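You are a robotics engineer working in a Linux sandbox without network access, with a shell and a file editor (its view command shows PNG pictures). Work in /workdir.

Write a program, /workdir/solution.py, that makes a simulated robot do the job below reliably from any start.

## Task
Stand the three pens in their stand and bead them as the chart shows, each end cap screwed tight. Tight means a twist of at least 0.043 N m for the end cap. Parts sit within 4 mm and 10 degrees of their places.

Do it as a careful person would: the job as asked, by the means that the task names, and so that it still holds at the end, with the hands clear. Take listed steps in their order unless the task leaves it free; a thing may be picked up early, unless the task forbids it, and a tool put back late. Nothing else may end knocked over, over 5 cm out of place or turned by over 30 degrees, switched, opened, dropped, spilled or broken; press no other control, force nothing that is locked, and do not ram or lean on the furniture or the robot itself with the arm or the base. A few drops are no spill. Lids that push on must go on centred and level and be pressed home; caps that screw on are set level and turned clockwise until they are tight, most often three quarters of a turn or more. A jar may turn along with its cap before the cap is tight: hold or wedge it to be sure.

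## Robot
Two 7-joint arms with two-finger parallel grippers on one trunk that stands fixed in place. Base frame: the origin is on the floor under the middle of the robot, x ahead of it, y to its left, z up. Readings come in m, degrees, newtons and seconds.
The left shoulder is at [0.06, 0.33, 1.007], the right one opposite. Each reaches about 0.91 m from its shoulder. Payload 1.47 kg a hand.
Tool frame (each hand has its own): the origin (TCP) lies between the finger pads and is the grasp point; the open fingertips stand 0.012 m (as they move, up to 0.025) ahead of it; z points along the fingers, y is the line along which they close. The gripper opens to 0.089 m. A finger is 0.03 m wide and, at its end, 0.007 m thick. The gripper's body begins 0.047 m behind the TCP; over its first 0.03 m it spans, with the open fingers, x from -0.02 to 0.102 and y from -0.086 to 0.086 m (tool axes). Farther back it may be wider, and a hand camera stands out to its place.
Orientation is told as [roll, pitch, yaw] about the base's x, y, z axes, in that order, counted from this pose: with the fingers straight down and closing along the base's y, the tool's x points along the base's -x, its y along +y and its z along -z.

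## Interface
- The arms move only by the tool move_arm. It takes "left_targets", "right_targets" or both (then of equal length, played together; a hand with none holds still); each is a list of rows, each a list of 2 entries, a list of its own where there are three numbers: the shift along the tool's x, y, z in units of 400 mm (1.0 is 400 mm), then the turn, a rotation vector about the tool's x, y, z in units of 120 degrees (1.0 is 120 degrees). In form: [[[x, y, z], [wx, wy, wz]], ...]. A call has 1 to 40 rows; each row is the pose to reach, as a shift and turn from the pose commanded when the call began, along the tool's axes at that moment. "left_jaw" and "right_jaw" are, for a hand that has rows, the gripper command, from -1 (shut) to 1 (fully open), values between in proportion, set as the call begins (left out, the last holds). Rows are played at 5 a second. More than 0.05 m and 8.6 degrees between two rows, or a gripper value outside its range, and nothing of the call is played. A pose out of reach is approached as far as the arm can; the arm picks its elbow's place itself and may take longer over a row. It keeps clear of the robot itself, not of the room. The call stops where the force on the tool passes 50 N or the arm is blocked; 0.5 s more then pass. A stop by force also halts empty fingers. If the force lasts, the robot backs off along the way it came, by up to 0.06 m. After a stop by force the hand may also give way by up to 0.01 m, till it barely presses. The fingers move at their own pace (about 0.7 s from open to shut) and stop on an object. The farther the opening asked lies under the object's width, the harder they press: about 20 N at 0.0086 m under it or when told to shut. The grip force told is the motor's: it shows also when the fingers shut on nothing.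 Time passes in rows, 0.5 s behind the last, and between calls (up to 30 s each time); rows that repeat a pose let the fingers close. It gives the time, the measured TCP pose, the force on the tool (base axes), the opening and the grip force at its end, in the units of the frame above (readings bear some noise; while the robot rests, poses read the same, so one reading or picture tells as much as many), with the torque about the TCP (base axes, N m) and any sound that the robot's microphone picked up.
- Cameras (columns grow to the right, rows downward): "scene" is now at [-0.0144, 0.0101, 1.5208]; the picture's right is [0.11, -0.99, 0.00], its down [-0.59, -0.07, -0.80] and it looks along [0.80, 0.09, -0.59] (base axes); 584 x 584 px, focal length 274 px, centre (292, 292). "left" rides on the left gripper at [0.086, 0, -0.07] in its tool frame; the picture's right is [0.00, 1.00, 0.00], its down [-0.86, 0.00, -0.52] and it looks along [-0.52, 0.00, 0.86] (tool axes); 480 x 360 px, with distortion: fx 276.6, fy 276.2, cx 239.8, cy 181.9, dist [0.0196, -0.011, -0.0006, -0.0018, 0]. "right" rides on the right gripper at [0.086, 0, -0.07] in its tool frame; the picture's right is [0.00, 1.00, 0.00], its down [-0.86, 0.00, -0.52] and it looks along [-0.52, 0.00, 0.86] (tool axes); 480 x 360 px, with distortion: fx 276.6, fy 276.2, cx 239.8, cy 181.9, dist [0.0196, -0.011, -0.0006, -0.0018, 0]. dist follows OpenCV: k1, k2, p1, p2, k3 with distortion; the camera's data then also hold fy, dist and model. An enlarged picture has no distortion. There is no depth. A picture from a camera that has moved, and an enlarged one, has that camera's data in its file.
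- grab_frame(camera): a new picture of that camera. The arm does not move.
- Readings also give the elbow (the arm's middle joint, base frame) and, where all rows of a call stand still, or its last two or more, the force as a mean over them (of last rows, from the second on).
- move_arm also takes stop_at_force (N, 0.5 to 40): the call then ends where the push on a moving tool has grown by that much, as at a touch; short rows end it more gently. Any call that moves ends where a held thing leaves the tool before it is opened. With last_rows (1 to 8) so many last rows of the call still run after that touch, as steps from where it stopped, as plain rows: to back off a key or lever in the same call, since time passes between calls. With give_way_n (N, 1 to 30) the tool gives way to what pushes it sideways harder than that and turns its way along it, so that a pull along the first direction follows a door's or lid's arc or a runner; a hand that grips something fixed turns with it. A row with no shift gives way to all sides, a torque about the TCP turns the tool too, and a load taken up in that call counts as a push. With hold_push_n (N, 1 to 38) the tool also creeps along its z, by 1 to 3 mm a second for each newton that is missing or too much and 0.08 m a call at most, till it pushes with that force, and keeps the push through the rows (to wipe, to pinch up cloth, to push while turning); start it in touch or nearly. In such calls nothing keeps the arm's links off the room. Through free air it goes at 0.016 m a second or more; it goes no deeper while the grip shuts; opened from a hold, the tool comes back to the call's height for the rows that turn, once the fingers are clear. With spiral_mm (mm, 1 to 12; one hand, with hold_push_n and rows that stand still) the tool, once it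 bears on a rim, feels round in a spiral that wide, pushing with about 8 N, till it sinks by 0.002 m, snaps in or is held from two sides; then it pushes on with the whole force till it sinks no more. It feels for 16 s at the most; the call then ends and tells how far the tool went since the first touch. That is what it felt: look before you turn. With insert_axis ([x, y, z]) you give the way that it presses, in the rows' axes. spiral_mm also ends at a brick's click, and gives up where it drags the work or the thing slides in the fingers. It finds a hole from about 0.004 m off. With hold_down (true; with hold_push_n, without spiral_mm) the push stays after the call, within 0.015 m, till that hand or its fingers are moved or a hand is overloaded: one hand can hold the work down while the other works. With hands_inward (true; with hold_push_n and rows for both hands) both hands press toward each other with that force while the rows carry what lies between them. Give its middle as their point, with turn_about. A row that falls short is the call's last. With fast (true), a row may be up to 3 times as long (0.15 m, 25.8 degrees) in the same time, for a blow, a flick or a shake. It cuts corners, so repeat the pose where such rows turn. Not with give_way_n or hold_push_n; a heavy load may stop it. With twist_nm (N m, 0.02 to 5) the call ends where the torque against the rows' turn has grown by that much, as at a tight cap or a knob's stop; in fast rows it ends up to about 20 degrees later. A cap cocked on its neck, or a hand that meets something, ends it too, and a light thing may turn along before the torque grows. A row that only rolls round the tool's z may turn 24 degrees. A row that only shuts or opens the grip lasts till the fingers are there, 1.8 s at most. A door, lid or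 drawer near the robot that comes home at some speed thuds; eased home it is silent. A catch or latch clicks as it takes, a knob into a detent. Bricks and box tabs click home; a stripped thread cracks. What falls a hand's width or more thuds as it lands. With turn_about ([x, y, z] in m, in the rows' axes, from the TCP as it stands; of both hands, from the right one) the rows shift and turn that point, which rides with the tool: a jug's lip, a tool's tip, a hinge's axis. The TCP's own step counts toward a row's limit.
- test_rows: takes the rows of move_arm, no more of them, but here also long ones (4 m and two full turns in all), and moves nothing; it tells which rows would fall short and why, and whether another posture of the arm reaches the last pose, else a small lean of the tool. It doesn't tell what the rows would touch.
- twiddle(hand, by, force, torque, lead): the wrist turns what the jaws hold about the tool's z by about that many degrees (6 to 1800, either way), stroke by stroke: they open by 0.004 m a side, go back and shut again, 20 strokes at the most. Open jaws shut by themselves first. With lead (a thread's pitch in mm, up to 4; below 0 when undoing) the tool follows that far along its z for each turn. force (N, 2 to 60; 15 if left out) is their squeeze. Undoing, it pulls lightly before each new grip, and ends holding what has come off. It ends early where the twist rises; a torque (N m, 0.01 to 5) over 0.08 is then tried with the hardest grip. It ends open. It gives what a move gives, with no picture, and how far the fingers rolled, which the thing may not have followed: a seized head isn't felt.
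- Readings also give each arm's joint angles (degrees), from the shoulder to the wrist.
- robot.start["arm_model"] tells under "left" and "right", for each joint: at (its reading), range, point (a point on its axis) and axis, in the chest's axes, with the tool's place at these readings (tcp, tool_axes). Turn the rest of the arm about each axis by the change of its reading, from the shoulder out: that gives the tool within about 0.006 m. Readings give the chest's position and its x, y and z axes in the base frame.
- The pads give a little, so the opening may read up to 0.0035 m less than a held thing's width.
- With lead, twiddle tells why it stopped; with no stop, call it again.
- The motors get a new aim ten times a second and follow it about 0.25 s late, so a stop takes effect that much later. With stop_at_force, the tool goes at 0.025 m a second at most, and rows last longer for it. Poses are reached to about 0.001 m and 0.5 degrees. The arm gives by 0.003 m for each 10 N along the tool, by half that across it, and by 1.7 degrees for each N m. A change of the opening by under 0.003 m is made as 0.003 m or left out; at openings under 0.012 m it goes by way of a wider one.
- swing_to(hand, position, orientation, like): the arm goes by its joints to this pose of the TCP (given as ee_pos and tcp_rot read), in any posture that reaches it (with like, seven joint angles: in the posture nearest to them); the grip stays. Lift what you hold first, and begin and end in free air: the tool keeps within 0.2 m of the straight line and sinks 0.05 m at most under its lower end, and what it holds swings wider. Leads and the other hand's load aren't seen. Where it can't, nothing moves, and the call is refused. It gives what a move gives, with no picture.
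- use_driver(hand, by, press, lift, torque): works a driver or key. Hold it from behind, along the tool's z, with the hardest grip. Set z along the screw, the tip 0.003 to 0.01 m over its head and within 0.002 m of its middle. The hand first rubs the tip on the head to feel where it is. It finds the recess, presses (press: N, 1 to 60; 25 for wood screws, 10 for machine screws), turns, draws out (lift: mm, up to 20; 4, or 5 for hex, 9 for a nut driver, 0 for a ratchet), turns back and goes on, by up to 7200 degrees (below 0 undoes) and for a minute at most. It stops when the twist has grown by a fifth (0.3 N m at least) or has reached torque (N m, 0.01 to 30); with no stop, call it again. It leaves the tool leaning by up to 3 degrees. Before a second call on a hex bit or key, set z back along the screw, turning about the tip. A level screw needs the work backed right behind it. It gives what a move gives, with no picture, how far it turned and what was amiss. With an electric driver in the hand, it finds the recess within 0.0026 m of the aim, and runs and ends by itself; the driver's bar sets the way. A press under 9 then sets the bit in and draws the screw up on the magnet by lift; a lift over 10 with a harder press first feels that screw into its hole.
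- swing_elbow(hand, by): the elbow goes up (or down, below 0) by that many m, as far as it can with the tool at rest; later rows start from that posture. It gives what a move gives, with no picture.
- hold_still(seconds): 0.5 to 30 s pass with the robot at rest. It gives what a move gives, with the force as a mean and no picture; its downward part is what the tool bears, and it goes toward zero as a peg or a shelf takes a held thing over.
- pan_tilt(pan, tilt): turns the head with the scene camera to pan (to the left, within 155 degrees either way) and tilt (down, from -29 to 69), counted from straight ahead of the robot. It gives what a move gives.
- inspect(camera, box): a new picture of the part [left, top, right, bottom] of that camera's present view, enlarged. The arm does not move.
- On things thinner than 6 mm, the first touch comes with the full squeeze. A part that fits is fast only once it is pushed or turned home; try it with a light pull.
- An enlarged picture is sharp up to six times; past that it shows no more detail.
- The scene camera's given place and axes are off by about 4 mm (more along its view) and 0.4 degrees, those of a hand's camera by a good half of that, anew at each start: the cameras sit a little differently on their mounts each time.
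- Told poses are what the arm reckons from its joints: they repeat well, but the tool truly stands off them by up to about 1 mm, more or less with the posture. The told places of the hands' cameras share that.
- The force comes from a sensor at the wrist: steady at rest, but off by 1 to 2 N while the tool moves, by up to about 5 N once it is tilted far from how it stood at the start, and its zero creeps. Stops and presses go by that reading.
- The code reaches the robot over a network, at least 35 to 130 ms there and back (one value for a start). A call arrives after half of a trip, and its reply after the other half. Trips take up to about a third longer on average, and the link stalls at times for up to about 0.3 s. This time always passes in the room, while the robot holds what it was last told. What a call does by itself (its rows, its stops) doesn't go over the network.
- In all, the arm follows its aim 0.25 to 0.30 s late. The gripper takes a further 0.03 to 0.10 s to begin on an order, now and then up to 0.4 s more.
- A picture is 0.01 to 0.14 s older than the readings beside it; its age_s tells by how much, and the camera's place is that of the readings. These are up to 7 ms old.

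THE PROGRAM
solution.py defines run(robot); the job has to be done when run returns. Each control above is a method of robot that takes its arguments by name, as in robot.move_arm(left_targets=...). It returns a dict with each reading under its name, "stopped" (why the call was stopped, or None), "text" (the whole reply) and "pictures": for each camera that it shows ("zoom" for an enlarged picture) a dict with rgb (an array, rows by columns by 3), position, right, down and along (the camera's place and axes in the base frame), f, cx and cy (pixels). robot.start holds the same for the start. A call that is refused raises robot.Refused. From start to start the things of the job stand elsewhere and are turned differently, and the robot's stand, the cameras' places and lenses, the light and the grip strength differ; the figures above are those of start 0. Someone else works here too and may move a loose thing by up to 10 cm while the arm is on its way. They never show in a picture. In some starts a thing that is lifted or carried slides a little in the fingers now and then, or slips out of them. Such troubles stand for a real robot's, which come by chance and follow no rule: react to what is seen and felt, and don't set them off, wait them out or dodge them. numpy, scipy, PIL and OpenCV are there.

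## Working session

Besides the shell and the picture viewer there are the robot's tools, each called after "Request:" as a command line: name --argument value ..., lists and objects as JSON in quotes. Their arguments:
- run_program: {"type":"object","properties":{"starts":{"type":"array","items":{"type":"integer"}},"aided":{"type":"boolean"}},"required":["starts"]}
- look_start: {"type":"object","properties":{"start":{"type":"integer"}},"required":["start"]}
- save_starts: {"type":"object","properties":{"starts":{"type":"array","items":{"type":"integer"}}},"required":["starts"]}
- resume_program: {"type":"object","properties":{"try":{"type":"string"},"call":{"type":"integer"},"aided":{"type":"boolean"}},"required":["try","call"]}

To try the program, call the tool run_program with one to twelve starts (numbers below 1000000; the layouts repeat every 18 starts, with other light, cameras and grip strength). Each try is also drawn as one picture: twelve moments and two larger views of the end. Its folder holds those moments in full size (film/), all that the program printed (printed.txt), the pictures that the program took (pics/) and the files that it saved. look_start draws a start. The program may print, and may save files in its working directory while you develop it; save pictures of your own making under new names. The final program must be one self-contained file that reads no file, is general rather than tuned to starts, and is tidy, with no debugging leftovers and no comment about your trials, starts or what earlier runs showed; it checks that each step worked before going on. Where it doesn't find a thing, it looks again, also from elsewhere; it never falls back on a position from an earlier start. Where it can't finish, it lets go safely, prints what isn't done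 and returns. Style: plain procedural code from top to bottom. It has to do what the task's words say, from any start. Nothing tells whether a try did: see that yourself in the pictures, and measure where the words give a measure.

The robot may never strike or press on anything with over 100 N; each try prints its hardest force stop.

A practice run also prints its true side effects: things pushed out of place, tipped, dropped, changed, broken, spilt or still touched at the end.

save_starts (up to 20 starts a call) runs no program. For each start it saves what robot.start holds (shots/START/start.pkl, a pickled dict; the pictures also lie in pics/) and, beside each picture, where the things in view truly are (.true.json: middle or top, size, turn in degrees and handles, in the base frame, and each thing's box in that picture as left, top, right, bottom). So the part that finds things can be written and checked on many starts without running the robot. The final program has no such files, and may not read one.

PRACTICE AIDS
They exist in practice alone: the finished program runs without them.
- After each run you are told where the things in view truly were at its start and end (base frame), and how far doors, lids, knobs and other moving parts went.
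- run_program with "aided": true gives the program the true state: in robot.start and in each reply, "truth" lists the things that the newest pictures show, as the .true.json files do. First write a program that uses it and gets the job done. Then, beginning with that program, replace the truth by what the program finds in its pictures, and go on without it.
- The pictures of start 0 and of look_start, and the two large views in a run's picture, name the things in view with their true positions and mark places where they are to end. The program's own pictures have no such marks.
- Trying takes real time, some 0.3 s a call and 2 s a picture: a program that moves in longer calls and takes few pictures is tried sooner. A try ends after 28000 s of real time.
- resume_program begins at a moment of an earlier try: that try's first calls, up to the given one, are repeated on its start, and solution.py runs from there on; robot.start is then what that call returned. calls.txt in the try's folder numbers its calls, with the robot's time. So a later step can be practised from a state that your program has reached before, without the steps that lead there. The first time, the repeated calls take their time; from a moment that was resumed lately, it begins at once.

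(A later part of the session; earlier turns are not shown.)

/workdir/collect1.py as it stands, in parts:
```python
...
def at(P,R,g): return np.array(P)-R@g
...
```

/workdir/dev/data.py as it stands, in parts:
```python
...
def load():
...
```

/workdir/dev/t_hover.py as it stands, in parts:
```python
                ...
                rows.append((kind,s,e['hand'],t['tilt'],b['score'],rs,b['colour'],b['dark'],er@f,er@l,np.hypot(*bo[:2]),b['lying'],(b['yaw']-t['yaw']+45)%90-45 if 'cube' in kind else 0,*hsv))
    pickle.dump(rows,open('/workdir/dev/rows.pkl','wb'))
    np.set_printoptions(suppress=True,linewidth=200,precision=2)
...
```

View /workdir/start0/pics/000_scene.png

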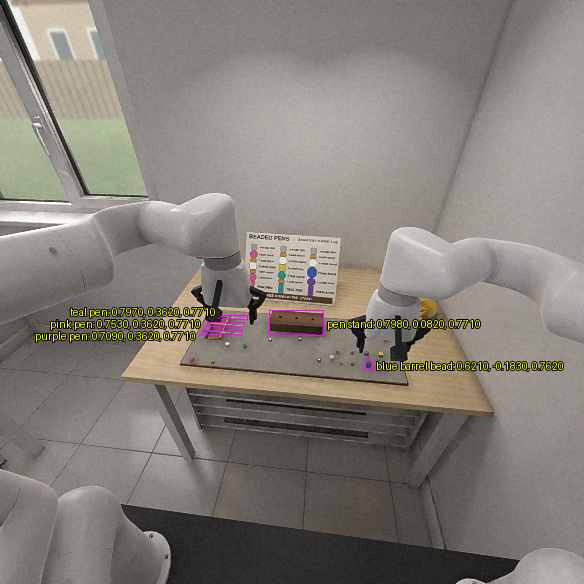

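```bash
cd /workdir; cat ortho.py; ls pics | head -50; cat mont.py; cat exp.py | head -80; cat shots/0/pics/000_scene.true.json | head -c 1500; ls shots/0 shots/0/pics
```

```text
import pickle,glob,numpy as np,cv2
def ortho(pics,z=0.75,x0=0.47,x1=1.02,y0=-0.62,y1=0.62,res=0.001):
    xs=np.arange(x1,x0,-res); ys=np.arange(y1,y0,-res); X,Y=np.meshgrid(xs,ys,indexing='ij')
    out=np.zeros(X.shape+(3,),np.uint8); best=np.full(X.shape,1e9)
    for c in pics:
        d=np.stack([X,Y,np.full_like(X,z)],-1)-c['position']; w=d@np.array(c['along'])
        u=c['cx']+c['f']*(d@np.array(c['right']))/w; v=c['cy']+c['f']*(d@np.array(c['down']))/w
        H,W=c['rgb'].shape[:2]; s=np.where((u>1)&(v>1)&(u<W-2)&(v<H-2),np.abs(u-W/2),1e9)
        im=cv2.remap(c['rgb'],u.astype('f4'),v.astype('f4'),cv2.INTER_LINEAR); m=s<best; out[m]=im[m]; best[m]=s[m]
    return out
if __name__=='__main__':
    import sys
    ims=[]
    for s in sys.argv[1:]:
        f=glob.glob(f'runs/01[12]_start{s}/data.pkl')[0]; d=pickle.load(open(f,'rb'))
        o=ortho([e['pic'] for e in d['D'] if e['tag']=='tile'],res=0.00125)[...,::-1].copy(); cv2.putText(o,s,(5,20),0,0.7,(0,255,255),2); ims.append(o)
    if len(ims)%2: ims.append(ims[0]*0)
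    cv2.imwrite('pics/m.png',np.vstack([np.hstack(ims[i:i+2]) for i in range(0,len(ims),2)]))
a.png
b.png
m.png
m1.png
m2.png
import sys,glob,cv2,numpy as np,os
# mont.py rundir cols [numbers...]
d=sys.argv[1]; cols=int(sys.argv[2]); fs=sorted(glob.glob(d+'/pics/*.png'),key=lambda f:int(os.path.basename(f).split('_')[0]))
fs=[f for f in fs if not os.path.basename(f).startswith('000')]
if len(sys.argv)>3:
    sel=[]
    for a in sys.argv[3:]:
        if '-' in a: x,y=a.split('-'); sel+=list(range(int(x),int(y)+1))
        else: sel.append(int(a))
    fs=[f for f in fs if int(os.path.basename(f).split('_')[0]) in sel]
W=int(os.environ.get('W',480)); H=W*3//4
ims=[]
for f in fs:
    i=cv2.imread(f); s=min(W/i.shape[1],H/i.shape[0]); i=cv2.resize(i,None,fx=s,fy=s,interpolation=cv2.INTER_AREA); o=np.zeros((H,W,3),np.uint8); o[:min(H,i.shape[0]),:min(W,i.shape[1])]=i[:H,:W]
    cv2.putText(o,os.path.basename(f)[:-4],(3,14),0,0.45,(0,255,255),1); ims.append(o)
while len(ims)%cols: ims.append(ims[0]*0)
cv2.imwrite('/workdir/pics/m.png',np.vstack([np.hstack(ims[i:i+cols]) for i in range(0,len(ims),cols)])); print(len(fs))

def radial(h,P): return np.degrees(np.arctan2(P[1]-(0.33 if h=='left' else -0.33),P[0]-0.06))
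def show(*a): pass
def stand():
    grab('scene'); t=truth('pen stand')[0]; print('stand',t['centre'],t['yaw'],t['tilt']); return t
def run(robot):
    init(robot)
    sw('right',[0.55,-0.37,1.03],tool(-3,T))
    t=stand(); h='left'
    if abs(t['yaw']-173)<5:
        C=np.array(t['centre']); P=np.array([0.875,-0.195,0.758]); h='right'; sw('left',[0.52,0.52,1.03],tool(20,T))
        R=tool(radial(h,P),55); sw(h,at(P+[0,0,0.12],R,CORNER),R); go(h,at(P,R,CORNER),R,w=0)
        for k in range(4):
            P=P+[-0.008,0.03,0]; R=tool(radial(h,P),55); r=go(h,at(P,R,CORNER),R,step=0.005); print(r['right_contact_force'],r['stopped']); stand()
        go(h,at(P+[0,0,0.15],R,CORNER),R); return
    D=[]
    for roll in (0,90):
        R=tool(-60,50,roll); sw(h,[0.5,-0.0,1.0],R,roll); go(h,None,w=0.028,hold=3)
        upd(robot.pan_tilt(pan=5,tilt=42)); S['sc']=None; p,Q=pose(h); D.append((zoom_scene(p-0.1*Q[:,2],3),p,Q))
    pickle.dump(D,open('shape.pkl','wb'))
    g=np.array([-0.015,0,0.025])
    for C,tl,lo,hi in (([0.798,0.1,0.96],35,-30,35),([0.798,0.1,0.96],47,-30,40),([0.798,0.0,0.96],47,-30,35),([0.798,0.0,0.96],58,-30,35)):
        a=radial(h,C); R=tool(a,tl); sw(h,at(C,R,g),R); print('tilt',tl,C)
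        cur=a
        for k in range(5):
            to=a+(hi if k%2==0 else lo); n=int(abs(to-cur)/8)+1; t0=S['r']['clock']
            w=[(at(C,tool(b,tl),g),tool(b,tl)) for b in np.linspace(cur,to,n+1)[1:]]
            r=go(h,*w[-1],via=w[:-1],ang=8.5); cur=to; p,Q=pose(h)
            print(round(r['clock']-t0,1),((p+Q@g-C)*1000).round(1),np.round(r['left_joint angles']).astype(int),np.round(r['left_elbow'],2),(r['stopped'] or '')[:40])
{"time_s": 0.0, "things": [{"name": "pen stand", "centre": [0.798, 0.082, 0.771], "size": [0.21, 0.08, 0.042], "yaw": -90.0, "tilt": 0, "foot_top_z": [0.75, 0.792], "box": [269, 310, 323, 335]}, {"name": "pink pen", "centre": [0.753, 0.362, 0.771], "size": [0.011, 0.011, 0.155], "yaw": 0.0, "tilt": 90, "foot_top_z": [0.766, 0.777], "box": [207, 322, 244, 326]}, {"name": "pink round bead", "centre": [0.753, -0.263, 0.758], "size": [0.018, 0.017, 0.016], "yaw": 171.0, "tilt": 0, "foot_top_z": [0.75, 0.766]}, {"name": "gold spacer bead", "centre": [0.58, 0.356, 0.754], "size": [0.014, 0.013, 0.009], "yaw": -146.0, "tilt": 0, "foot_top_z": [0.75, 0.759]}, {"name": "white cube bead", "centre": [0.621, -0.233, 0.757], "size": [0.015, 0.015, 0.015], "yaw": -90.0, "tilt": 0, "foot_top_z": [0.75, 0.765]}, {"name": "gold spacer bead", "centre": [0.623, -0.092, 0.754], "size": [0.014, 0.013, 0.009], "yaw": 70.0, "tilt": 0, "foot_top_z": [0.75, 0.759]}, {"name": "pink round bead", "centre": [0.58, 0.432, 0.758], "size": [0.018, 0.017, 0.016], "yaw": 97.0, "tilt": 0, "foot_top_z": [0.75, 0.766]}, {"name": "teal pen", "centre": [0.797, 0.362, 0.771], "size": [0.011, 0.011, 0.155], "yaw": 0.0, "tilt": 90, "foot_top_z": [0.766, 0.777], "box": [222, 315, 247, 319]}, {"name": "gold spacer bead", "centre": [0.672, -0.081, 0.754], "size": [0.014, 0.013, 0.009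], "yaw": -6.0, "tilt": 0, "foot_top_z": [0.75, 0.759]}, {"name": "teal round bead", "centre": [0.662, 0.261, 0.758], "size": [0.018, 0.017shots/0:
pics
start.pkl

shots/0/pics:
000_left.json
000_left.png
000_left.true.json
000_right.json
000_right.png
000_right.true.json
000_scene.json
000_scene.png
000_scene.true.json
```

```bash
cd /workdir; python3 ortho.py 4 9 10 29 30 33; python3 - <<'E'
import json
for s in range(18):
    T={}
    for c in ('scene','left','right'):
        for t in json.load(open(f'shots/{s}/pics/000_{c}.true.json'))['things']: T[t['name'],tuple(t['centre'])]=t
    print(s,[(t['name'][:9],t['centre'],t['yaw'],t['tilt']) for t in T.values() if t['name']=='pen stand' or (t['tilt']%180>3 and 'pen' not in t['name'] and 'bead' in t['name'] and 'board' not in t['name'])], len(T))
print(sorted(set(k[0] for k in T)))
E
```

```text
0 [('pen stand', [0.798, 0.082, 0.771], -90.0, 0)] 16
1 [('pen stand', [0.775, -0.083, 0.771], 94.0, 0)] 16
2 [('pen stand', [0.798, -0.018, 0.771], -90.0, 0)] 16
3 [('pen stand', [0.799, 0.028, 0.771], -90.0, 0)] 16
4 [('pen stand', [0.807, 0.021, 0.771], -90.0, 0), ('gold spac', [0.566, 0.401, 0.747], -89.0, 90)] 16
5 [('pen stand', [0.798, 0.032, 0.771], -90.0, 0)] 16
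6 [('pen stand', [0.798, -0.068, 0.771], -90.0, 0)] 16
7 [('pen stand', [0.798, -0.068, 0.771], -90.0, 0)] 16
8 [('pen stand', [0.798, -0.018, 0.771], -90.0, 0)] 16
9 [('pen stand', [0.803, -0.124, 0.771], 173.0, 0), ('pink roun', [0.576, 0.363, 0.748], 72.0, 90)] 16
10 [('pen stand', [0.771, 0.027, 0.771], 94.0, 0), ('pink roun', [0.624, 0.441, 0.748], -15.0, 67)] 16
11 [('pen stand', [0.808, -0.021, 0.771], -91.0, 0)] 16
12 [('pen stand', [0.79, 0.002, 0.771], 43.0, 0)] 16
13 [('pen stand', [0.798, 0.032, 0.771], -90.0, 0)] 16
14 [('pen stand', [0.798, -0.018, 0.771], -90.0, 0)] 16
15 [('pen stand', [0.798, -0.018, 0.771], -90.0, 0), ('pink roun', [0.543, 0.168, 0.749], -62.0, 137)] 16
16 [('pen stand', [0.798, 0.032, 0.771], -90.0, 0)] 16
17 [('pen stand', [0.798, 0.032, 0.771], -90.0, 0)] 16
['blue barrel bead', 'gold spacer bead', 'pen stand', 'pink pen', 'pink round bead', 'purple pen', 'purple round bead', 'teal pen', 'teal round bead', 'white cube bead', 'white round bead', 'yellow cube bead']
```

View /workdir/pics/m.png

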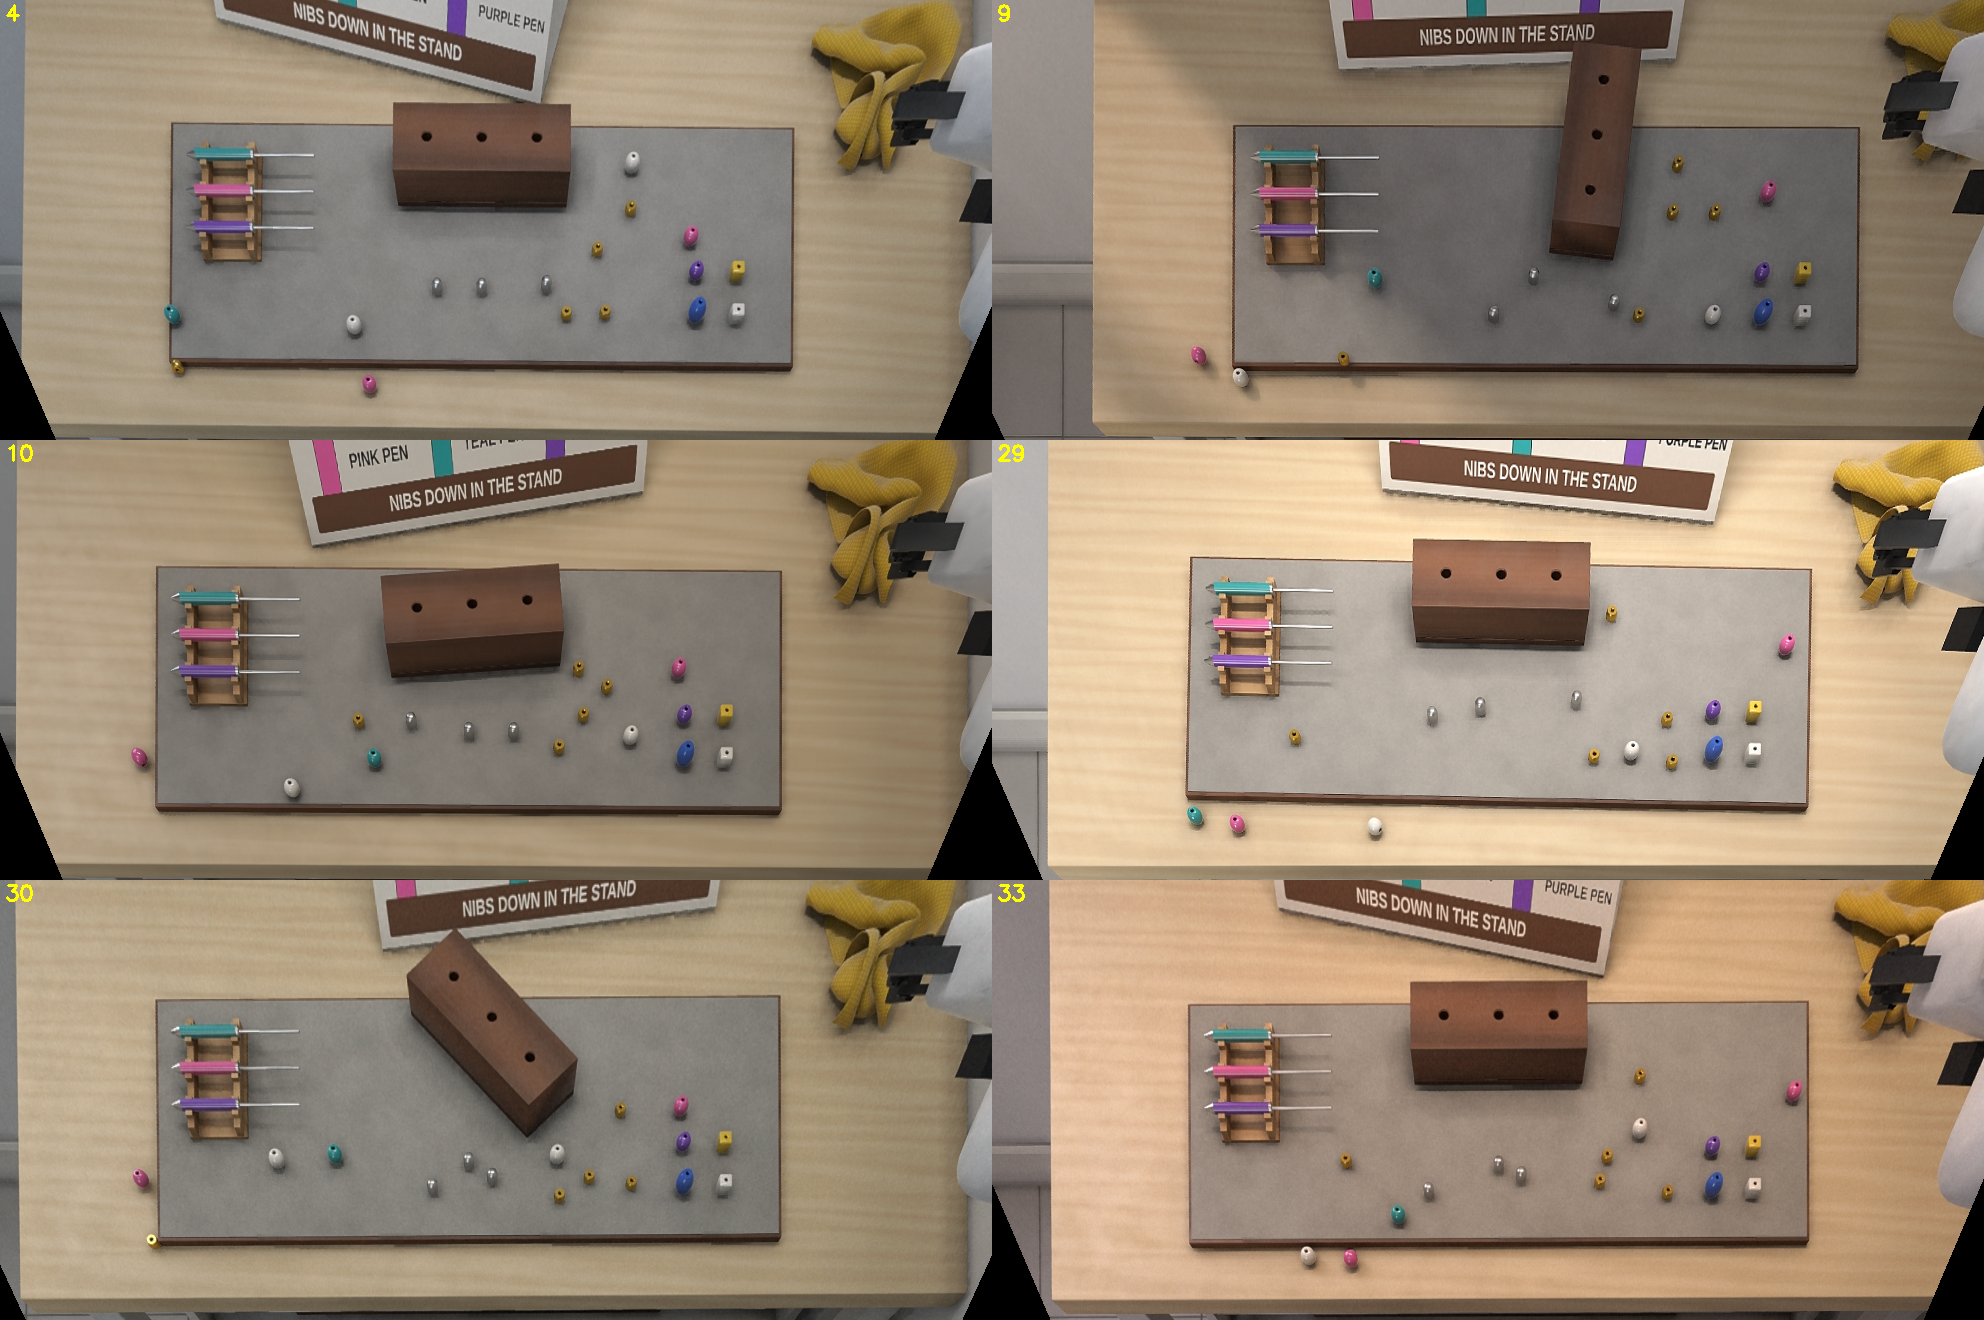

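```bash
cd /workdir; for d in runs/00[3-9]* runs/010*; do echo $d $(ls $d/pics/*.png | wc -l); done; W=400 python3 mont.py runs/006_start0 5
```

```text
runs/003_start0 14
runs/004_start0 16
runs/005_start0 16
runs/006_start0 15
runs/007_start0 10
runs/008_start0 12
runs/009_start0 23
runs/010_start0 40
12
```

```bash
cd /workdir; W=320 python3 mont.py runs/009_start0 5; cp pics/m.png pics/a.png;  W=320 python3 mont.py runs/006_start0 4
```

```text
23
12
```

View /workdir/pics/m.png

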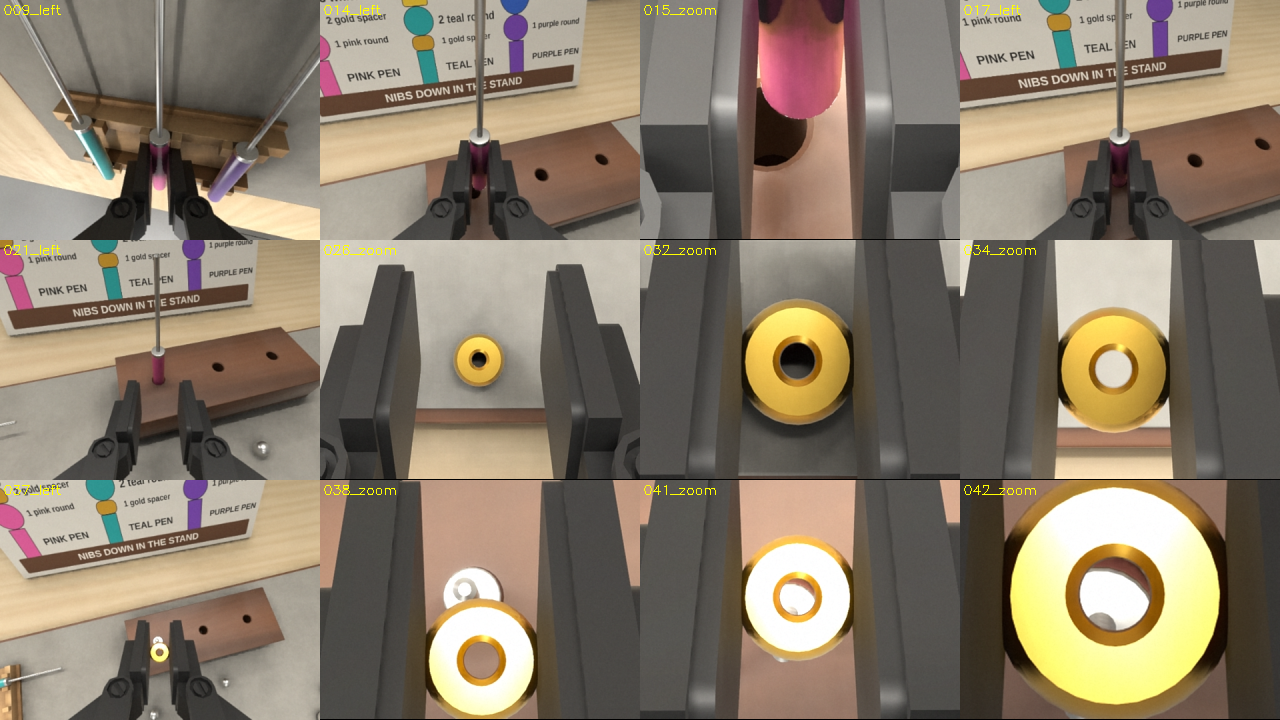

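```bash
mkdir -p /workdir/src; cd /workdir; cat > src/p1.py <<'E'
"""Stands three pens in their stand, beads them as the chart shows and screws the end caps tight."""
from types import SimpleNamespace

import cv2
import numpy as np
from scipy.optimize import least_squares
from scipy.spatial.transform import Rotation

# The chart: pens from left to right, each with its beads in threading order.
CHART = {
    'pink': ['pink round', 'gold spacer', 'white cube', 'gold spacer', 'pink round'],
    'teal': ['gold spacer', 'teal round', 'yellow cube', 'white round', 'gold spacer'],
    'purple': ['purple round', 'blue barrel', 'white round', 'gold spacer'],
}
HUES = {'pink': 333, 'teal': 178, 'purple': 272, 'blue': 222, 'gold': 46, 'yellow': 46, 'brown': 16}

# Lengths are in m, angles in degrees. Parts: radius, height, radius of the foot and of the top.
PARTS = {
    'pink round': (0.0087, 0.0164, 0.003, 0.003),
    'teal round': (0.0087, 0.0164, 0.003, 0.003),
    'purple round': (0.0087, 0.0164, 0.003, 0.003),
    'white round': (0.0087, 0.0164, 0.003, 0.003),
    'blue barrel': (0.0102, 0.024, 0.004, 0.004),
    'gold spacer': (0.0066, 0.009, 0.0056, 0.0056),
    'yellow cube': (0.0075, 0.015, 0.0075, 0.0075),
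    'white cube': (0.0075, 0.015, 0.0075, 0.0075),
    'end cap': (0.0064, 0.014, 0.0064, 0.0),
}
TABLE_Z, MAT_Z, STAND_Z, RACK_Z = 0.74, 0.75, 0.792, 0.7713
NIB_Z, COLLAR_Z, TIP_Z = 0.756, 0.8375, 0.911
MAT_HALF = np.array([0.385, 0.15, 0.005])
STAND_HALF = np.array([0.105, 0.04, 0.021])
HOLE_PITCH = 0.065
BARREL_RADIUS, ROD_RADIUS = 0.0055, 0.0015

UP = np.array([0.0, 0.0, 1.0])
PAD_CORNER = np.array([-0.0158, 0.0, 0.0223])


# ---------------------------------------------------------------- geometry

def heading(azimuth):
    return np.array([np.cos(np.radians(azimuth)), np.sin(np.radians(azimuth)), 0.0])


def bearing(vector):
    return np.degrees(np.arctan2(vector[1], vector[0]))


def turn(axes, angles):
    return Rotation.from_euler(axes, angles, degrees=True).as_matrix()


def at_height(point, z):
    return np.array([point[0], point[1], z])


def apart(a, b):
    """Level distance between two points."""
    return np.linalg.norm((np.asarray(a) - b)[..., :2], axis=-1)


def square(centre, half):
    return centre + half * np.array([[1, 1, 0], [1, -1, 0], [-1, -1, 0], [-1, 1, 0]])


def ring(radius, z):
    a = np.radians(np.arange(0, 360, 6))
    return np.column_stack([radius * np.cos(a), radius * np.sin(a), np.full(len(a), z)])


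def part_surface(kind):
    """Points on an upright part, from its middle."""
    radius, height, foot, top = PARTS[kind]
    h, a = np.meshgrid(np.sin(np.linspace(-np.pi / 2, np.pi / 2, 21)), np.radians(np.arange(0, 360, 5)))
    if 'cube' in kind:
        r = radius * (1 - 0.12 * h ** 24) / (np.cos(a) ** 12 + np.sin(a) ** 12) ** (1 / 12)
    else:
        r = np.sqrt(np.abs(radius ** 2 - (radius ** 2 - np.where(h < 0, foot, top) ** 2) * h * h))
    return np.column_stack([(r * np.cos(a)).ravel(), (r * np.sin(a)).ravel(), h.ravel() * height / 2])


def slab_shape(half, yaw):
    """A slab and its top face, from the middle of that face."""
    top = square(0, half) @ turn('z', yaw).T
    return [top, np.vstack([top, top - 2 * half[2] * UP])]


def stand_shape(yaw):
    return slab_shape(STAND_HALF, yaw) + [ring(0.0068, 0) + k * HOLE_PITCH * heading(yaw) for k in (-1, 0, 1)]


def pen_shape(axes):
    """Barrel and rod of a pen, from the top of its collar; the rod runs along the z of axes."""
    barrel = np.vstack([ring(BARREL_RADIUS, 0), ring(BARREL_RADIUS, -0.071), [[0, 0, NIB_Z - COLLAR_Z]]])
    rod = np.vstack([ring(ROD_RADIUS, 0), ring(ROD_RADIUS, TIP_Z - COLLAR_Z)])
    return [barrel @ axes.T, rod @ axes.T]


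# ---------------------------------------------------------------- reading pictures

def project(cam, points):
    d = np.asarray(points) - cam['position']
    depth = d @ cam['along']
    return np.stack([cam['cx'] + cam['f'] * (d @ cam['right']) / depth,
                     cam['cy'] + cam['f'] * (d @ cam['down']) / depth], -1)


def onto_level(cam, points, z):
    """Where the camera's rays through points meet the height z."""
    d = points - cam['position']
    return cam['position'] + d * (z - cam['position'][2]) / d[..., 2:]


def sample(image, pixels):
    return cv2.remap(np.float32(image), np.float32(pixels), None, cv2.INTER_LINEAR, borderMode=cv2.BORDER_REPLICATE)


def top_view(cam, centre, half, step):
    """The picture redrawn on a level square; edges holds a tensor in which clear edges count alike."""
    a = np.arange(-round(half / step), round(half / step) + 1) * step
    points = centre + np.stack(np.broadcast_arrays(a[:, None], a, 0.0), -1)
    pixels = project(cam, points)
    seen = np.abs(2 * pixels / cam['rgb'].shape[1::-1] - 1).max(2) < 0.99
    rgb = sample(cam['rgb'], pixels)
    dx, dy = np.gradient(cv2.GaussianBlur(np.log(rgb + 15), (0, 0), 1.2), axis=(0, 1))
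    tensor = np.stack([(dx * dx).sum(2), (dx * dy).sum(2), (dy * dy).sum(2)])
    strength = np.sqrt(tensor[0] + tensor[2])
    edges = tensor * seen / (strength * (strength + 0.05) + 1e-9)
    return SimpleNamespace(cam=cam, centre=centre, step=step, points=points, rgb=rgb, seen=seen, edges=edges)


def tint(rgb, name):
    """How strongly colours show the colour that name begins with, from 0 to 1."""
    hsv = cv2.cvtColor(np.float32(rgb).reshape(-1, 1, 3), cv2.COLOR_RGB2HSV).reshape(np.shape(rgb))
    hue = HUES.get(name.split()[0])
    if hue is None:
        return np.clip((0.4 - hsv[..., 1]) / 0.15, 0, 1)
    off = np.abs((hsv[..., 0] - hue + 180) % 360 - 180)
    return np.clip((26 - off) / 10, 0, 1) * np.clip((hsv[..., 1] - 0.25) / 0.2, 0, 1)


def hull(view, body):
    """Outline in the view's cells of a convex body, given as points from the view's centre."""
    flat = onto_level(view.cam, view.centre + body, view.centre[2]) - view.centre
    return cv2.convexHull(np.float32(flat[:, :2] / view.step))[:, 0]


def edge_match(view, shape):
    """For each place in the view, how well edges follow the outlines of the shape's bodies."""
    spots, normals = [], []
    for body in shape:
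        line = hull(view, body)
        line = np.vstack([line, line[:1]])
        way = np.r_[0, np.cumsum(np.linalg.norm(np.diff(line, axis=0), axis=1))]
        even = np.column_stack([np.interp(np.arange(0, way[-1], 0.5), way, line[:, k]) for k in (0, 1)])
        along = np.roll(even, -2, 0) - np.roll(even, 2, 0)
        spots.append(even)
        normals.append(along[:, ::-1] * [1, -1] / np.linalg.norm(along, axis=1)[:, None])
    spots, (nx, ny) = np.round(np.vstack(spots)).astype(int), np.vstack(normals).T
    low, high = np.minimum(spots.min(0), 0), np.maximum(spots.max(0), 0)
    score = 0
    for edges, weight in zip(view.edges, (1.5 * nx * nx - 0.5, 3 * nx * ny, 1.5 * ny * ny - 0.5)):
        kernel = np.zeros(high - low + 1, np.float32)
        np.add.at(kernel, tuple((spots - low).T), weight / len(spots))
        score = score + cv2.filter2D(edges, -1, kernel, anchor=(-low[1], -low[0]), borderType=cv2.BORDER_CONSTANT)
    return score


def area_mean(view, image, body):
    """For each place in the view, the mean of image over what the body would cover."""
    line = np.round(hull(view, body)).astype(np.int32)
    low, high = np.minimum(line.min(0), 0), np.maximum(line.max(0), 0)
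    kernel = cv2.fillConvexPoly(np.zeros(high - low + 1, np.float32), (line - low)[:, ::-1].copy(), 1)
    return cv2.filter2D(np.float32(image), -1, kernel / kernel.sum(), anchor=(-low[1], -low[0]))


def best_fit(view, shape_of, choices, reach, colour=None):
    """The place within reach of the view's centre, and the choice, for which a shape fits best."""
    off = apart(view.points, view.centre) / reach
    weight = (off < 1) * (1 - 0.05 * off)
    tinted = tint(view.rgb, colour) if colour else None
    best = SimpleNamespace(score=-1)
    for choice in choices:
        shape = shape_of(choice)
        share = area_mean(view, tinted, shape[0]) if colour else np.ones(off.shape)
        score = edge_match(view, shape) * np.minimum(share + 0.5, 1) * weight
        cell = np.unravel_index(score.argmax(), score.shape)
        if score[cell] > best.score:
            best = SimpleNamespace(score=score[cell], centre=view.points[cell], yaw=choice, share=share[cell])
    return best
E
cat > dev/t_slab.py <<'E'
import sys,pickle,time; sys.path.insert(0,'/workdir/src')
from p1 import *
DD=pickle.load(open('/workdir/dev/cal.pkl','rb'))
np.set_printoptions(suppress=True,linewidth=200,precision=1)
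for s,d in DD.items():
    t0=time.time(); out=[]
    sc=[e['pic'] for e in d['D'] if e['tag']=='scene'][0]
    T={t['name']:t for t in d['D'][0]['truth']}; st=T['pen stand']
    m=best_fit(top_view(sc,np.array([0.71,0,MAT_Z]),0.65,0.003),lambda y:slab_shape(MAT_HALF,y),np.arange(80,100.1,1),0.2)
    a=best_fit(top_view(sc,at_height(m.centre,STAND_Z),0.45,0.003),stand_shape,range(0,180,4),0.35,'brown')
    print(s,'mat',(m.centre[:2]*1000),m.yaw,'%.2f'%m.score,'| stand',(a.centre-st['centre'])[:2]*1000,(a.yaw-st['yaw']+90)%180-90,'%.2f %.2f'%(a.score,a.share),end=' ')
    for e in d['D']:
        if e['tag']=='stand2':
            st=[t for t in e['truth'] if t['name']=='pen stand'][0]
            b=best_fit(top_view(e['pic'],at_height(st['centre'],STAND_Z)+[0.008,-0.005,0],0.15,0.0007),stand_shape,st['yaw']+np.arange(-4,4.1,0.5),0.025,'brown')
            print('|',(b.centre-st['centre'])[:2]*1000,b.yaw-st['yaw'],'%.2f %.2f'%(b.score,b.share),end=' ')
    print('%.1fs'%(time.time()-t0))
    first={}
    for e in d['D']:
        for t in e['truth'] or []: first.setdefault(t['name'],set()).add(tuple(t['centre']))
    n={'gold spacer bead':5,'pink round bead':2,'white round bead':2,'end cap':3}
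    ex={k:v for k,v in first.items() if len(v)>n.get(k,1)}
    if ex: print('   moved',ex)
E
python3 dev/t_slab.py
```

```text
10 mat [716.  36.] 90.0 0.67 | stand [-1.  3.] -2.0 0.76 0.87 | [-0.4  1.3] 0.0 0.38 0.58 | [-0.4 -0.8] 0.5 0.38 0.58 2.6s
4 mat [719.  24.] 89.0 0.59 | stand [-4. -3.] -2.0 0.75 0.61 | [ 0.3 -0.1] 0.5 0.40 0.64 | [ 1.  -0.1] 0.5 0.29 0.27 2.6s
9 mat [716. -69.] 90.0 0.68 | stand [ 3. -2.] -1.0 0.66 0.67 | [-0.4  0.6] 0.5 0.41 0.47 | [ 1.7 -1.5] 0.0 0.43 0.52 2.6s
19 mat [695. -66.] 91.0 0.66 | stand [-17.  -1.] 2.0 0.73 0.57 | [-1.8 -0.1] -0.5 0.33 0.40 | [0.3 1.3] 0.0 0.22 0.15 2.6s
   moved {'pen stand': {(0.798, -0.145, 0.771), (0.775, -0.083, 0.771)}}
20 mat [722. -12.] 90.0 0.61 | stand [ 5. -0.] 2.0 0.75 0.94 | [1.7 1.3] 0.0 0.41 0.66 | [ 1.  -0.1] 0.0 0.40 0.93 2.7s
21 mat [737.  15.] 90.0 0.52 | stand [28.  2.] -2.0 0.74 0.96 | [1.  0.6] 0.0 0.38 0.64 | [ 1.  -0.8] 0.5 0.39 0.85 2.6s
23 mat [710.  51.] 90.0 0.64 | stand [-7. 13.] 2.0 0.79 0.91 | [ 1.  -0.1] 0.0 0.40 0.61 | [ 1.  -0.1] 0.0 0.38 0.48 2.5s
24 mat [719. -60.] 90.0 0.64 | stand [2. 2.] 2.0 0.78 0.67 | [0.3 1.3] 0.0 0.29 0.25 | [1.  1.3] 0.0 0.23 0.16 2.6s
25 mat [719. -75.] 90.0 0.61 | stand [ 5. -7.] -2.0 0.78 0.61 | [ 1.7 -0.1] 0.0 0.26 0.17 | [ 0.3 -0.8] 0.0 0.29 0.31 2.6s
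26 mat [716. -12.] 90.0 0.63 | stand [2. 3.] 2.0 0.75 0.98 | [ 1.  -0.1] 0.0 0.39 0.69 | [ 1.  -0.8] 0.0 0.38 0.61 2.8s
29 mat [722.  -6.] 89.0 0.66 | stand [-2.  9.] -1.0 0.81 0.85 | [ 0.3 -0.8] 0.0 0.34 0.39 | [ 1.7 -0.8] 0.0 0.35 0.41 2.7s
30 mat [728.  42.] 91.0 0.61 | stand [13.  4.] 1.0 0.74 0.78 | [0.3 0.6] 0.0 0.39 0.62 | [-0.4 -0.1] 0.5 0.35 0.30 3.0s
31 mat [725.  45.] 90.0 0.58 | stand [11. 13.] 2.0 0.69 0.98 | [-0.4  1.3] 0.0 0.33 0.77 | [ 1.  -1.5] 0.0 0.36 0.75 2.7s
32 mat [707.  -9.] 90.0 0.66 | stand [-10.   6.] 2.0 0.76 0.85 | [1. 2.] 0.0 0.38 0.66 | [ 0.3 -0.1] 0.0 0.36 0.45 2.7s
33 mat [722.  -9.] 90.0 0.64 | stand [8. 6.] 2.0 0.74 0.97 | [1.  1.3] 0.0 0.40 0.68 | [2.4 1.3] -0.5 0.36 0.68 2.8s
```

```bash
cd /workdir; cat > dev/t_sur2.py <<'E'
import sys,pickle,time; sys.path.insert(0,'/workdir/src')
from p1 import *
DD=pickle.load(open('/workdir/dev/cal.pkl','rb'))
np.set_printoptions(suppress=True,linewidth=200,precision=2)
def spot_parts(view):
    scores={}
    for kind in PARTS:
        bodies=[part_surface(kind)@turn('z',yaw).T for yaw in (range(0,90,15) if 'cube' in kind else [0])]
        share=area_mean(view,tint(view.rgb,kind),0.8*bodies[0])
        scores[kind]=np.max([edge_match(view,[b]) for b in bodies],0)*np.minimum(share+0.3,1)
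    best=np.max(list(scores.values()),0)
    busy=view.edges[0]+view.edges[2]
    clutter=(9*area_mean(view,busy,ring(0.033,0))-4*area_mean(view,busy,ring(0.022,0)))/5
    top=(best==cv2.dilate(best,np.ones((41,41))))&(best>0.25)
    out=[]
    for r,c in np.argwhere(top):
        out.append(SimpleNamespace(centre=view.points[r,c],scores={k:s[max(r-5,0):r+6,max(c-5,0):c+6].max() for k,s in scores.items()},clutter=clutter[r,c]))
    return out
TR=[];FA=[]
for s,d in DD.items():
    t0=time.time()
    cams=[e['pic'] for e in d['D'] if e['tag']=='tile']
    T=[t for t in d['all'] if ('bead' in t['name'] or 'cap' in t['name']) and 'board' not in t['name']]
    found=[]
    for cam,y in zip(cams,(0.40,0.135,-0.135,-0.40)):
        found+=[o for o in spot_parts(top_view(cam,np.array([0.69,y,0.757]),0.22,0.0008)) if abs(o.centre[1]-y)<0.15]
    found.sort(key=lambda o:-max(o.scores.values())); keep=[]
    for o in found:
        if all(apart(o.centre,k.centre)>0.015 for k in keep): keep.append(o)
    found=keep
    bias=np.median([min(found,key=lambda o:apart(o.centre,t['centre'])).centre-t['centre'] for t in T],0); used=set()
    for t in T:
        k=t['name'].replace(' bead',''); i=min(range(len(found)),key=lambda i:apart(found[i].centre-bias,t['centre'])); o=found[i]; used.add(i)
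        lab=max(o.scores,key=o.scores.get); TR.append((s,k,lab,o.scores[k],o.scores[lab],o.clutter,apart(o.centre-bias,t['centre'])*1000))
    for i,o in enumerate(found):
        if i not in used: lab=max(o.scores,key=o.scores.get); FA.append((s,lab,o.scores[lab],o.clutter,(o.centre-bias)[:2]))
print(time.time()-t0)
for k in PARTS:
    A=np.array([r[3:] for r in TR if r[1]==k]); print(k,len(A),A.min(0),A.max(0),'mislabel',[r[2][:7] for r in TR if r[1]==k and r[2]!=k][:5])
pickle.dump((TR,FA),open('/workdir/dev/rows.pkl','wb'))
import matplotlib; matplotlib.use('Agg'); import matplotlib.pyplot as P
f,a=P.subplots(1,2,figsize=(14,6)); a[0].plot([r[5] for r in TR],[r[4] for r in TR],'g.'); a[0].plot([r[3] for r in FA],[r[2] for r in FA],'r.')
F=[r for r in FA if r[2]>0.33]; a[1].scatter([-r[4][1] for r in F],[r[4][0] for r in F],c=[r[3] for r in F],cmap='jet'); P.savefig('/workdir/pics/m.png',dpi=70)
E
python3 dev/t_sur2.py
```

```text
3.9527697563171387
pink round 30 [0.53 0.53 0.11 0.57] [ 0.66  0.66  0.38 10.46] mislabel []
teal round 15 [0.63 0.63 0.13 0.95] [ 0.72  0.72  0.37 10.55] mislabel []
purple round 15 [0.61 0.61 0.14 1.84] [0.71 0.71 0.27 4.75] mislabel []
white round 18 [0.52 0.52 0.11 0.6 ] [ 0.76  0.76  0.28 10.36] mislabel ['end cap']
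blue barrel 15 [0.63 0.63 0.23 4.43] [0.72 0.72 0.32 7.75] mislabel []
gold spacer 75 [0.58 0.58 0.09 0.32] [ 0.77  0.77  0.37 12.48] mislabel []
yellow cube 15 [0.54 0.54 0.11 0.4 ] [0.67 0.67 0.26 4.2 ] mislabel []
white cube 15 [0.4  0.49 0.16 1.97] [0.66 0.66 0.29 6.43] mislabel ['white r', 'white r', 'white r', 'white r', 'white r']
end cap 36 [0.46 0.46 0.1  0.  ] [0.62 0.62 0.33 3.62] mislabel []Traceback (most recent call last):
  File "/workdir/dev/t_sur2.py", line 41, in <module>
    import matplotlib; matplotlib.use('Agg'); import matplotlib.pyplot as P
    ^^^^^^^^^^^^^^^^^
ModuleNotFoundError: No module named 'matplotlib'
```

```bash
cd /workdir; python3 - <<'E'
import pickle,numpy as np,cv2
TR,FA=pickle.load(open('dev/rows.pkl','rb'))
im=np.full((400,1200,3),255,np.uint8)
for r in FA: cv2.circle(im,(int(r[3]*500),int(400-(r[2]-.2)*600)),2,(0,0,255),-1)
for r in TR: cv2.circle(im,(int(r[5]*500),int(400-(r[4]-.2)*600)),2,(0,160,0),-1)
for r in FA:
    if r[2]>0.36: cv2.circle(im,(int(800-r[4][1]*650),int(400-(r[4][0]-.42)*650)),3,(0,0,255) if r[3]>0.42 else (255,0,0),-1)
for v in (.3,.4,.5,.6): cv2.putText(im,str(v),(0,int(400-(v-.2)*600)),0,.4,(0,0,0)); cv2.putText(im,str(v),(int(v*500),395),0,.4,(0,0,0))
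cv2.imwrite('pics/m.png',im)
print([(r[0],r[1][:7],round(float(r[2]),2),round(float(r[3]),2),r[4].round(2).tolist()) for r in FA if r[2]>0.42 and r[3]<0.42])
E
```

```text
[(10, 'white r', 0.73, 0.25, [0.58, 0.25]), (10, 'end cap', 0.54, 0.34, [0.87, -0.53]), (10, 'yellow ', 0.44, 0.41, [0.7, 0.32]), (10, 'yellow ', 0.43, 0.38, [0.83, -0.49]), (4, 'end cap', 0.57, 0.35, [0.86, -0.53]), (4, 'end cap', 0.54, 0.12, [0.66, 0.08]), (4, 'yellow ', 0.46, 0.39, [0.82, -0.48]), (4, 'white c', 0.43, 0.41, [0.85, -0.51]), (4, 'end cap', 0.43, 0.36, [0.9, -0.05]), (9, 'white r', 0.66, 0.31, [0.54, 0.31]), (9, 'end cap', 0.52, 0.19, [0.67, -0.05]), (9, 'white r', 0.52, 0.34, [0.85, -0.49]), (9, 'gold sp', 0.52, 0.37, [0.87, -0.53]), (9, 'yellow ', 0.47, 0.4, [0.69, 0.21]), (9, 'yellow ', 0.46, 0.35, [0.82, -0.53]), (9, 'white c', 0.44, 0.25, [0.87, -0.18]), (19, 'white r', 0.65, 0.19, [0.64, 0.28]), (19, 'end cap', 0.57, 0.33, [0.85, -0.49]), (19, 'gold sp', 0.56, 0.38, [0.86, -0.53]), (19, 'end cap', 0.52, 0.14, [0.62, 0.01]), (19, 'end cap', 0.51, 0.32, [0.91, -0.13]), (19, 'gold sp', 0.49, 0.41, [0.84, -0.52]), (19, 'gold sp', 0.47, 0.37, [0.69, 0.27]), (19, 'end cap', 0.46, 0.17, [0.62, -0.15]), (19, 'yellow ', 0.45, 0.37, [0.69, 0.21]), (19, 'white c', 0.43, 0.38, [0.89, -0.5]), (20, 'white r', 0.64, 0.15, [0.65, 0.15]), (20, 'gold sp', 0.57, 0.4, [0.88, -0.54]), (20, 'yellow ', 0.49, 0.39, [0.7, 0.26]), (20, 'gold sp', 0.45, 0.42, [0.8, 0.26]), (20, 'yellow ', 0.44, 0.38, [0.83, -0.53]), (21, 'white r', 0.71, 0.33, [0.54, 0.19]), (21, 'yellow ', 0.43, 0.42, [0.83, -0.49]), (23, 'white r', 0.74, 0.33, [0.57, 0.38]), (23, 'end cap', 0.53, 0.34, [0.87, -0.52]), (23, 'end cap', 0.48, 0.35, [0.91, -0.26]), (23, 'yellow ', 0.45, 0.39, [0.83, -0.48]), (23, 'yellow ', 0.44, 0.42, [0.7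, 0.31]), (23, 'gold sp', 0.43, 0.37, [0.69, 0.37]), (24, 'white r', 0.57, 0.22, [0.6, 0.31]), (24, 'gold sp', 0.57, 0.4, [0.87, -0.53]), (24, 'yellow ', 0.55, 0.4, [0.83, -0.53]), (24, 'yellow ', 0.53, 0.4, [0.69, 0.21]), (24, 'end cap', 0.53, 0.35, [0.86, -0.5]), (25, 'white r', 0.76, 0.29, [0.58, 0.21]), (25, 'yellow ', 0.46, 0.38, [0.69, 0.21]), (25, 'gold sp', 0.45, 0.4, [0.7, 0.28]), (25, 'end cap', 0.45, 0.34, [0.86, -0.5]), (26, 'white r', 0.59, 0.39, [0.54, 0.21]), (26, 'end cap', 0.52, 0.24, [0.63, 0.07]), (26, 'end cap', 0.5, 0.25, [0.65, -0.07]), (26, 'yellow ', 0.45, 0.42, [0.69, 0.26]), (26, 'yellow ', 0.42, 0.4, [0.83, -0.53]), (29, 'gold sp', 0.53, 0.39, [0.87, -0.53]), (29, 'yellow ', 0.52, 0.38, [0.71, 0.26]), (30, 'white r', 0.69, 0.19, [0.66, 0.27]), (30, 'end cap', 0.57, 0.37, [0.87, -0.53]), (30, 'gold sp', 0.44, 0.39, [0.7, 0.37]), (30, 'yellow ', 0.42, 0.4, [0.83, -0.49]), (31, 'end cap', 0.68, 0.21, [0.61, 0.39]), (31, 'white r', 0.48, 0.15, [0.65, -0.02]), (31, 'end cap', 0.47, 0.35, [0.87, -0.53]), (31, 'white c', 0.43, 0.3, [0.59, 0.37]), (32, 'gold sp', 0.52, 0.38, [0.87, -0.53]), (32, 'end cap', 0.51, 0.12, [0.66, -0.09]), (32, 'yellow ', 0.47, 0.39, [0.69, 0.26]), (32, 'yellow ', 0.45, 0.41, [0.9, -0.47]), (32, 'end cap', 0.44, 0.36, [0.91, -0.19]), (32, 'yellow ', 0.43, 0.39, [0.82, -0.53]), (33, 'white r', 0.59, 0.35, [0.54, 0.22]), (33, 'end cap', 0.58, 0.14, [0.62, 0.07]), (33, 'gold sp', 0.5, 0.42, [0.87, -0.52]), (33, 'gold sp', 0.48, 0.36, [0.83, -0.53]), (33, 'yellow ', 0.47, 0.32, [0.87, -0.14]), (33, 'white c', 0.42, 0.27, [0.89, -0.55])]
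```

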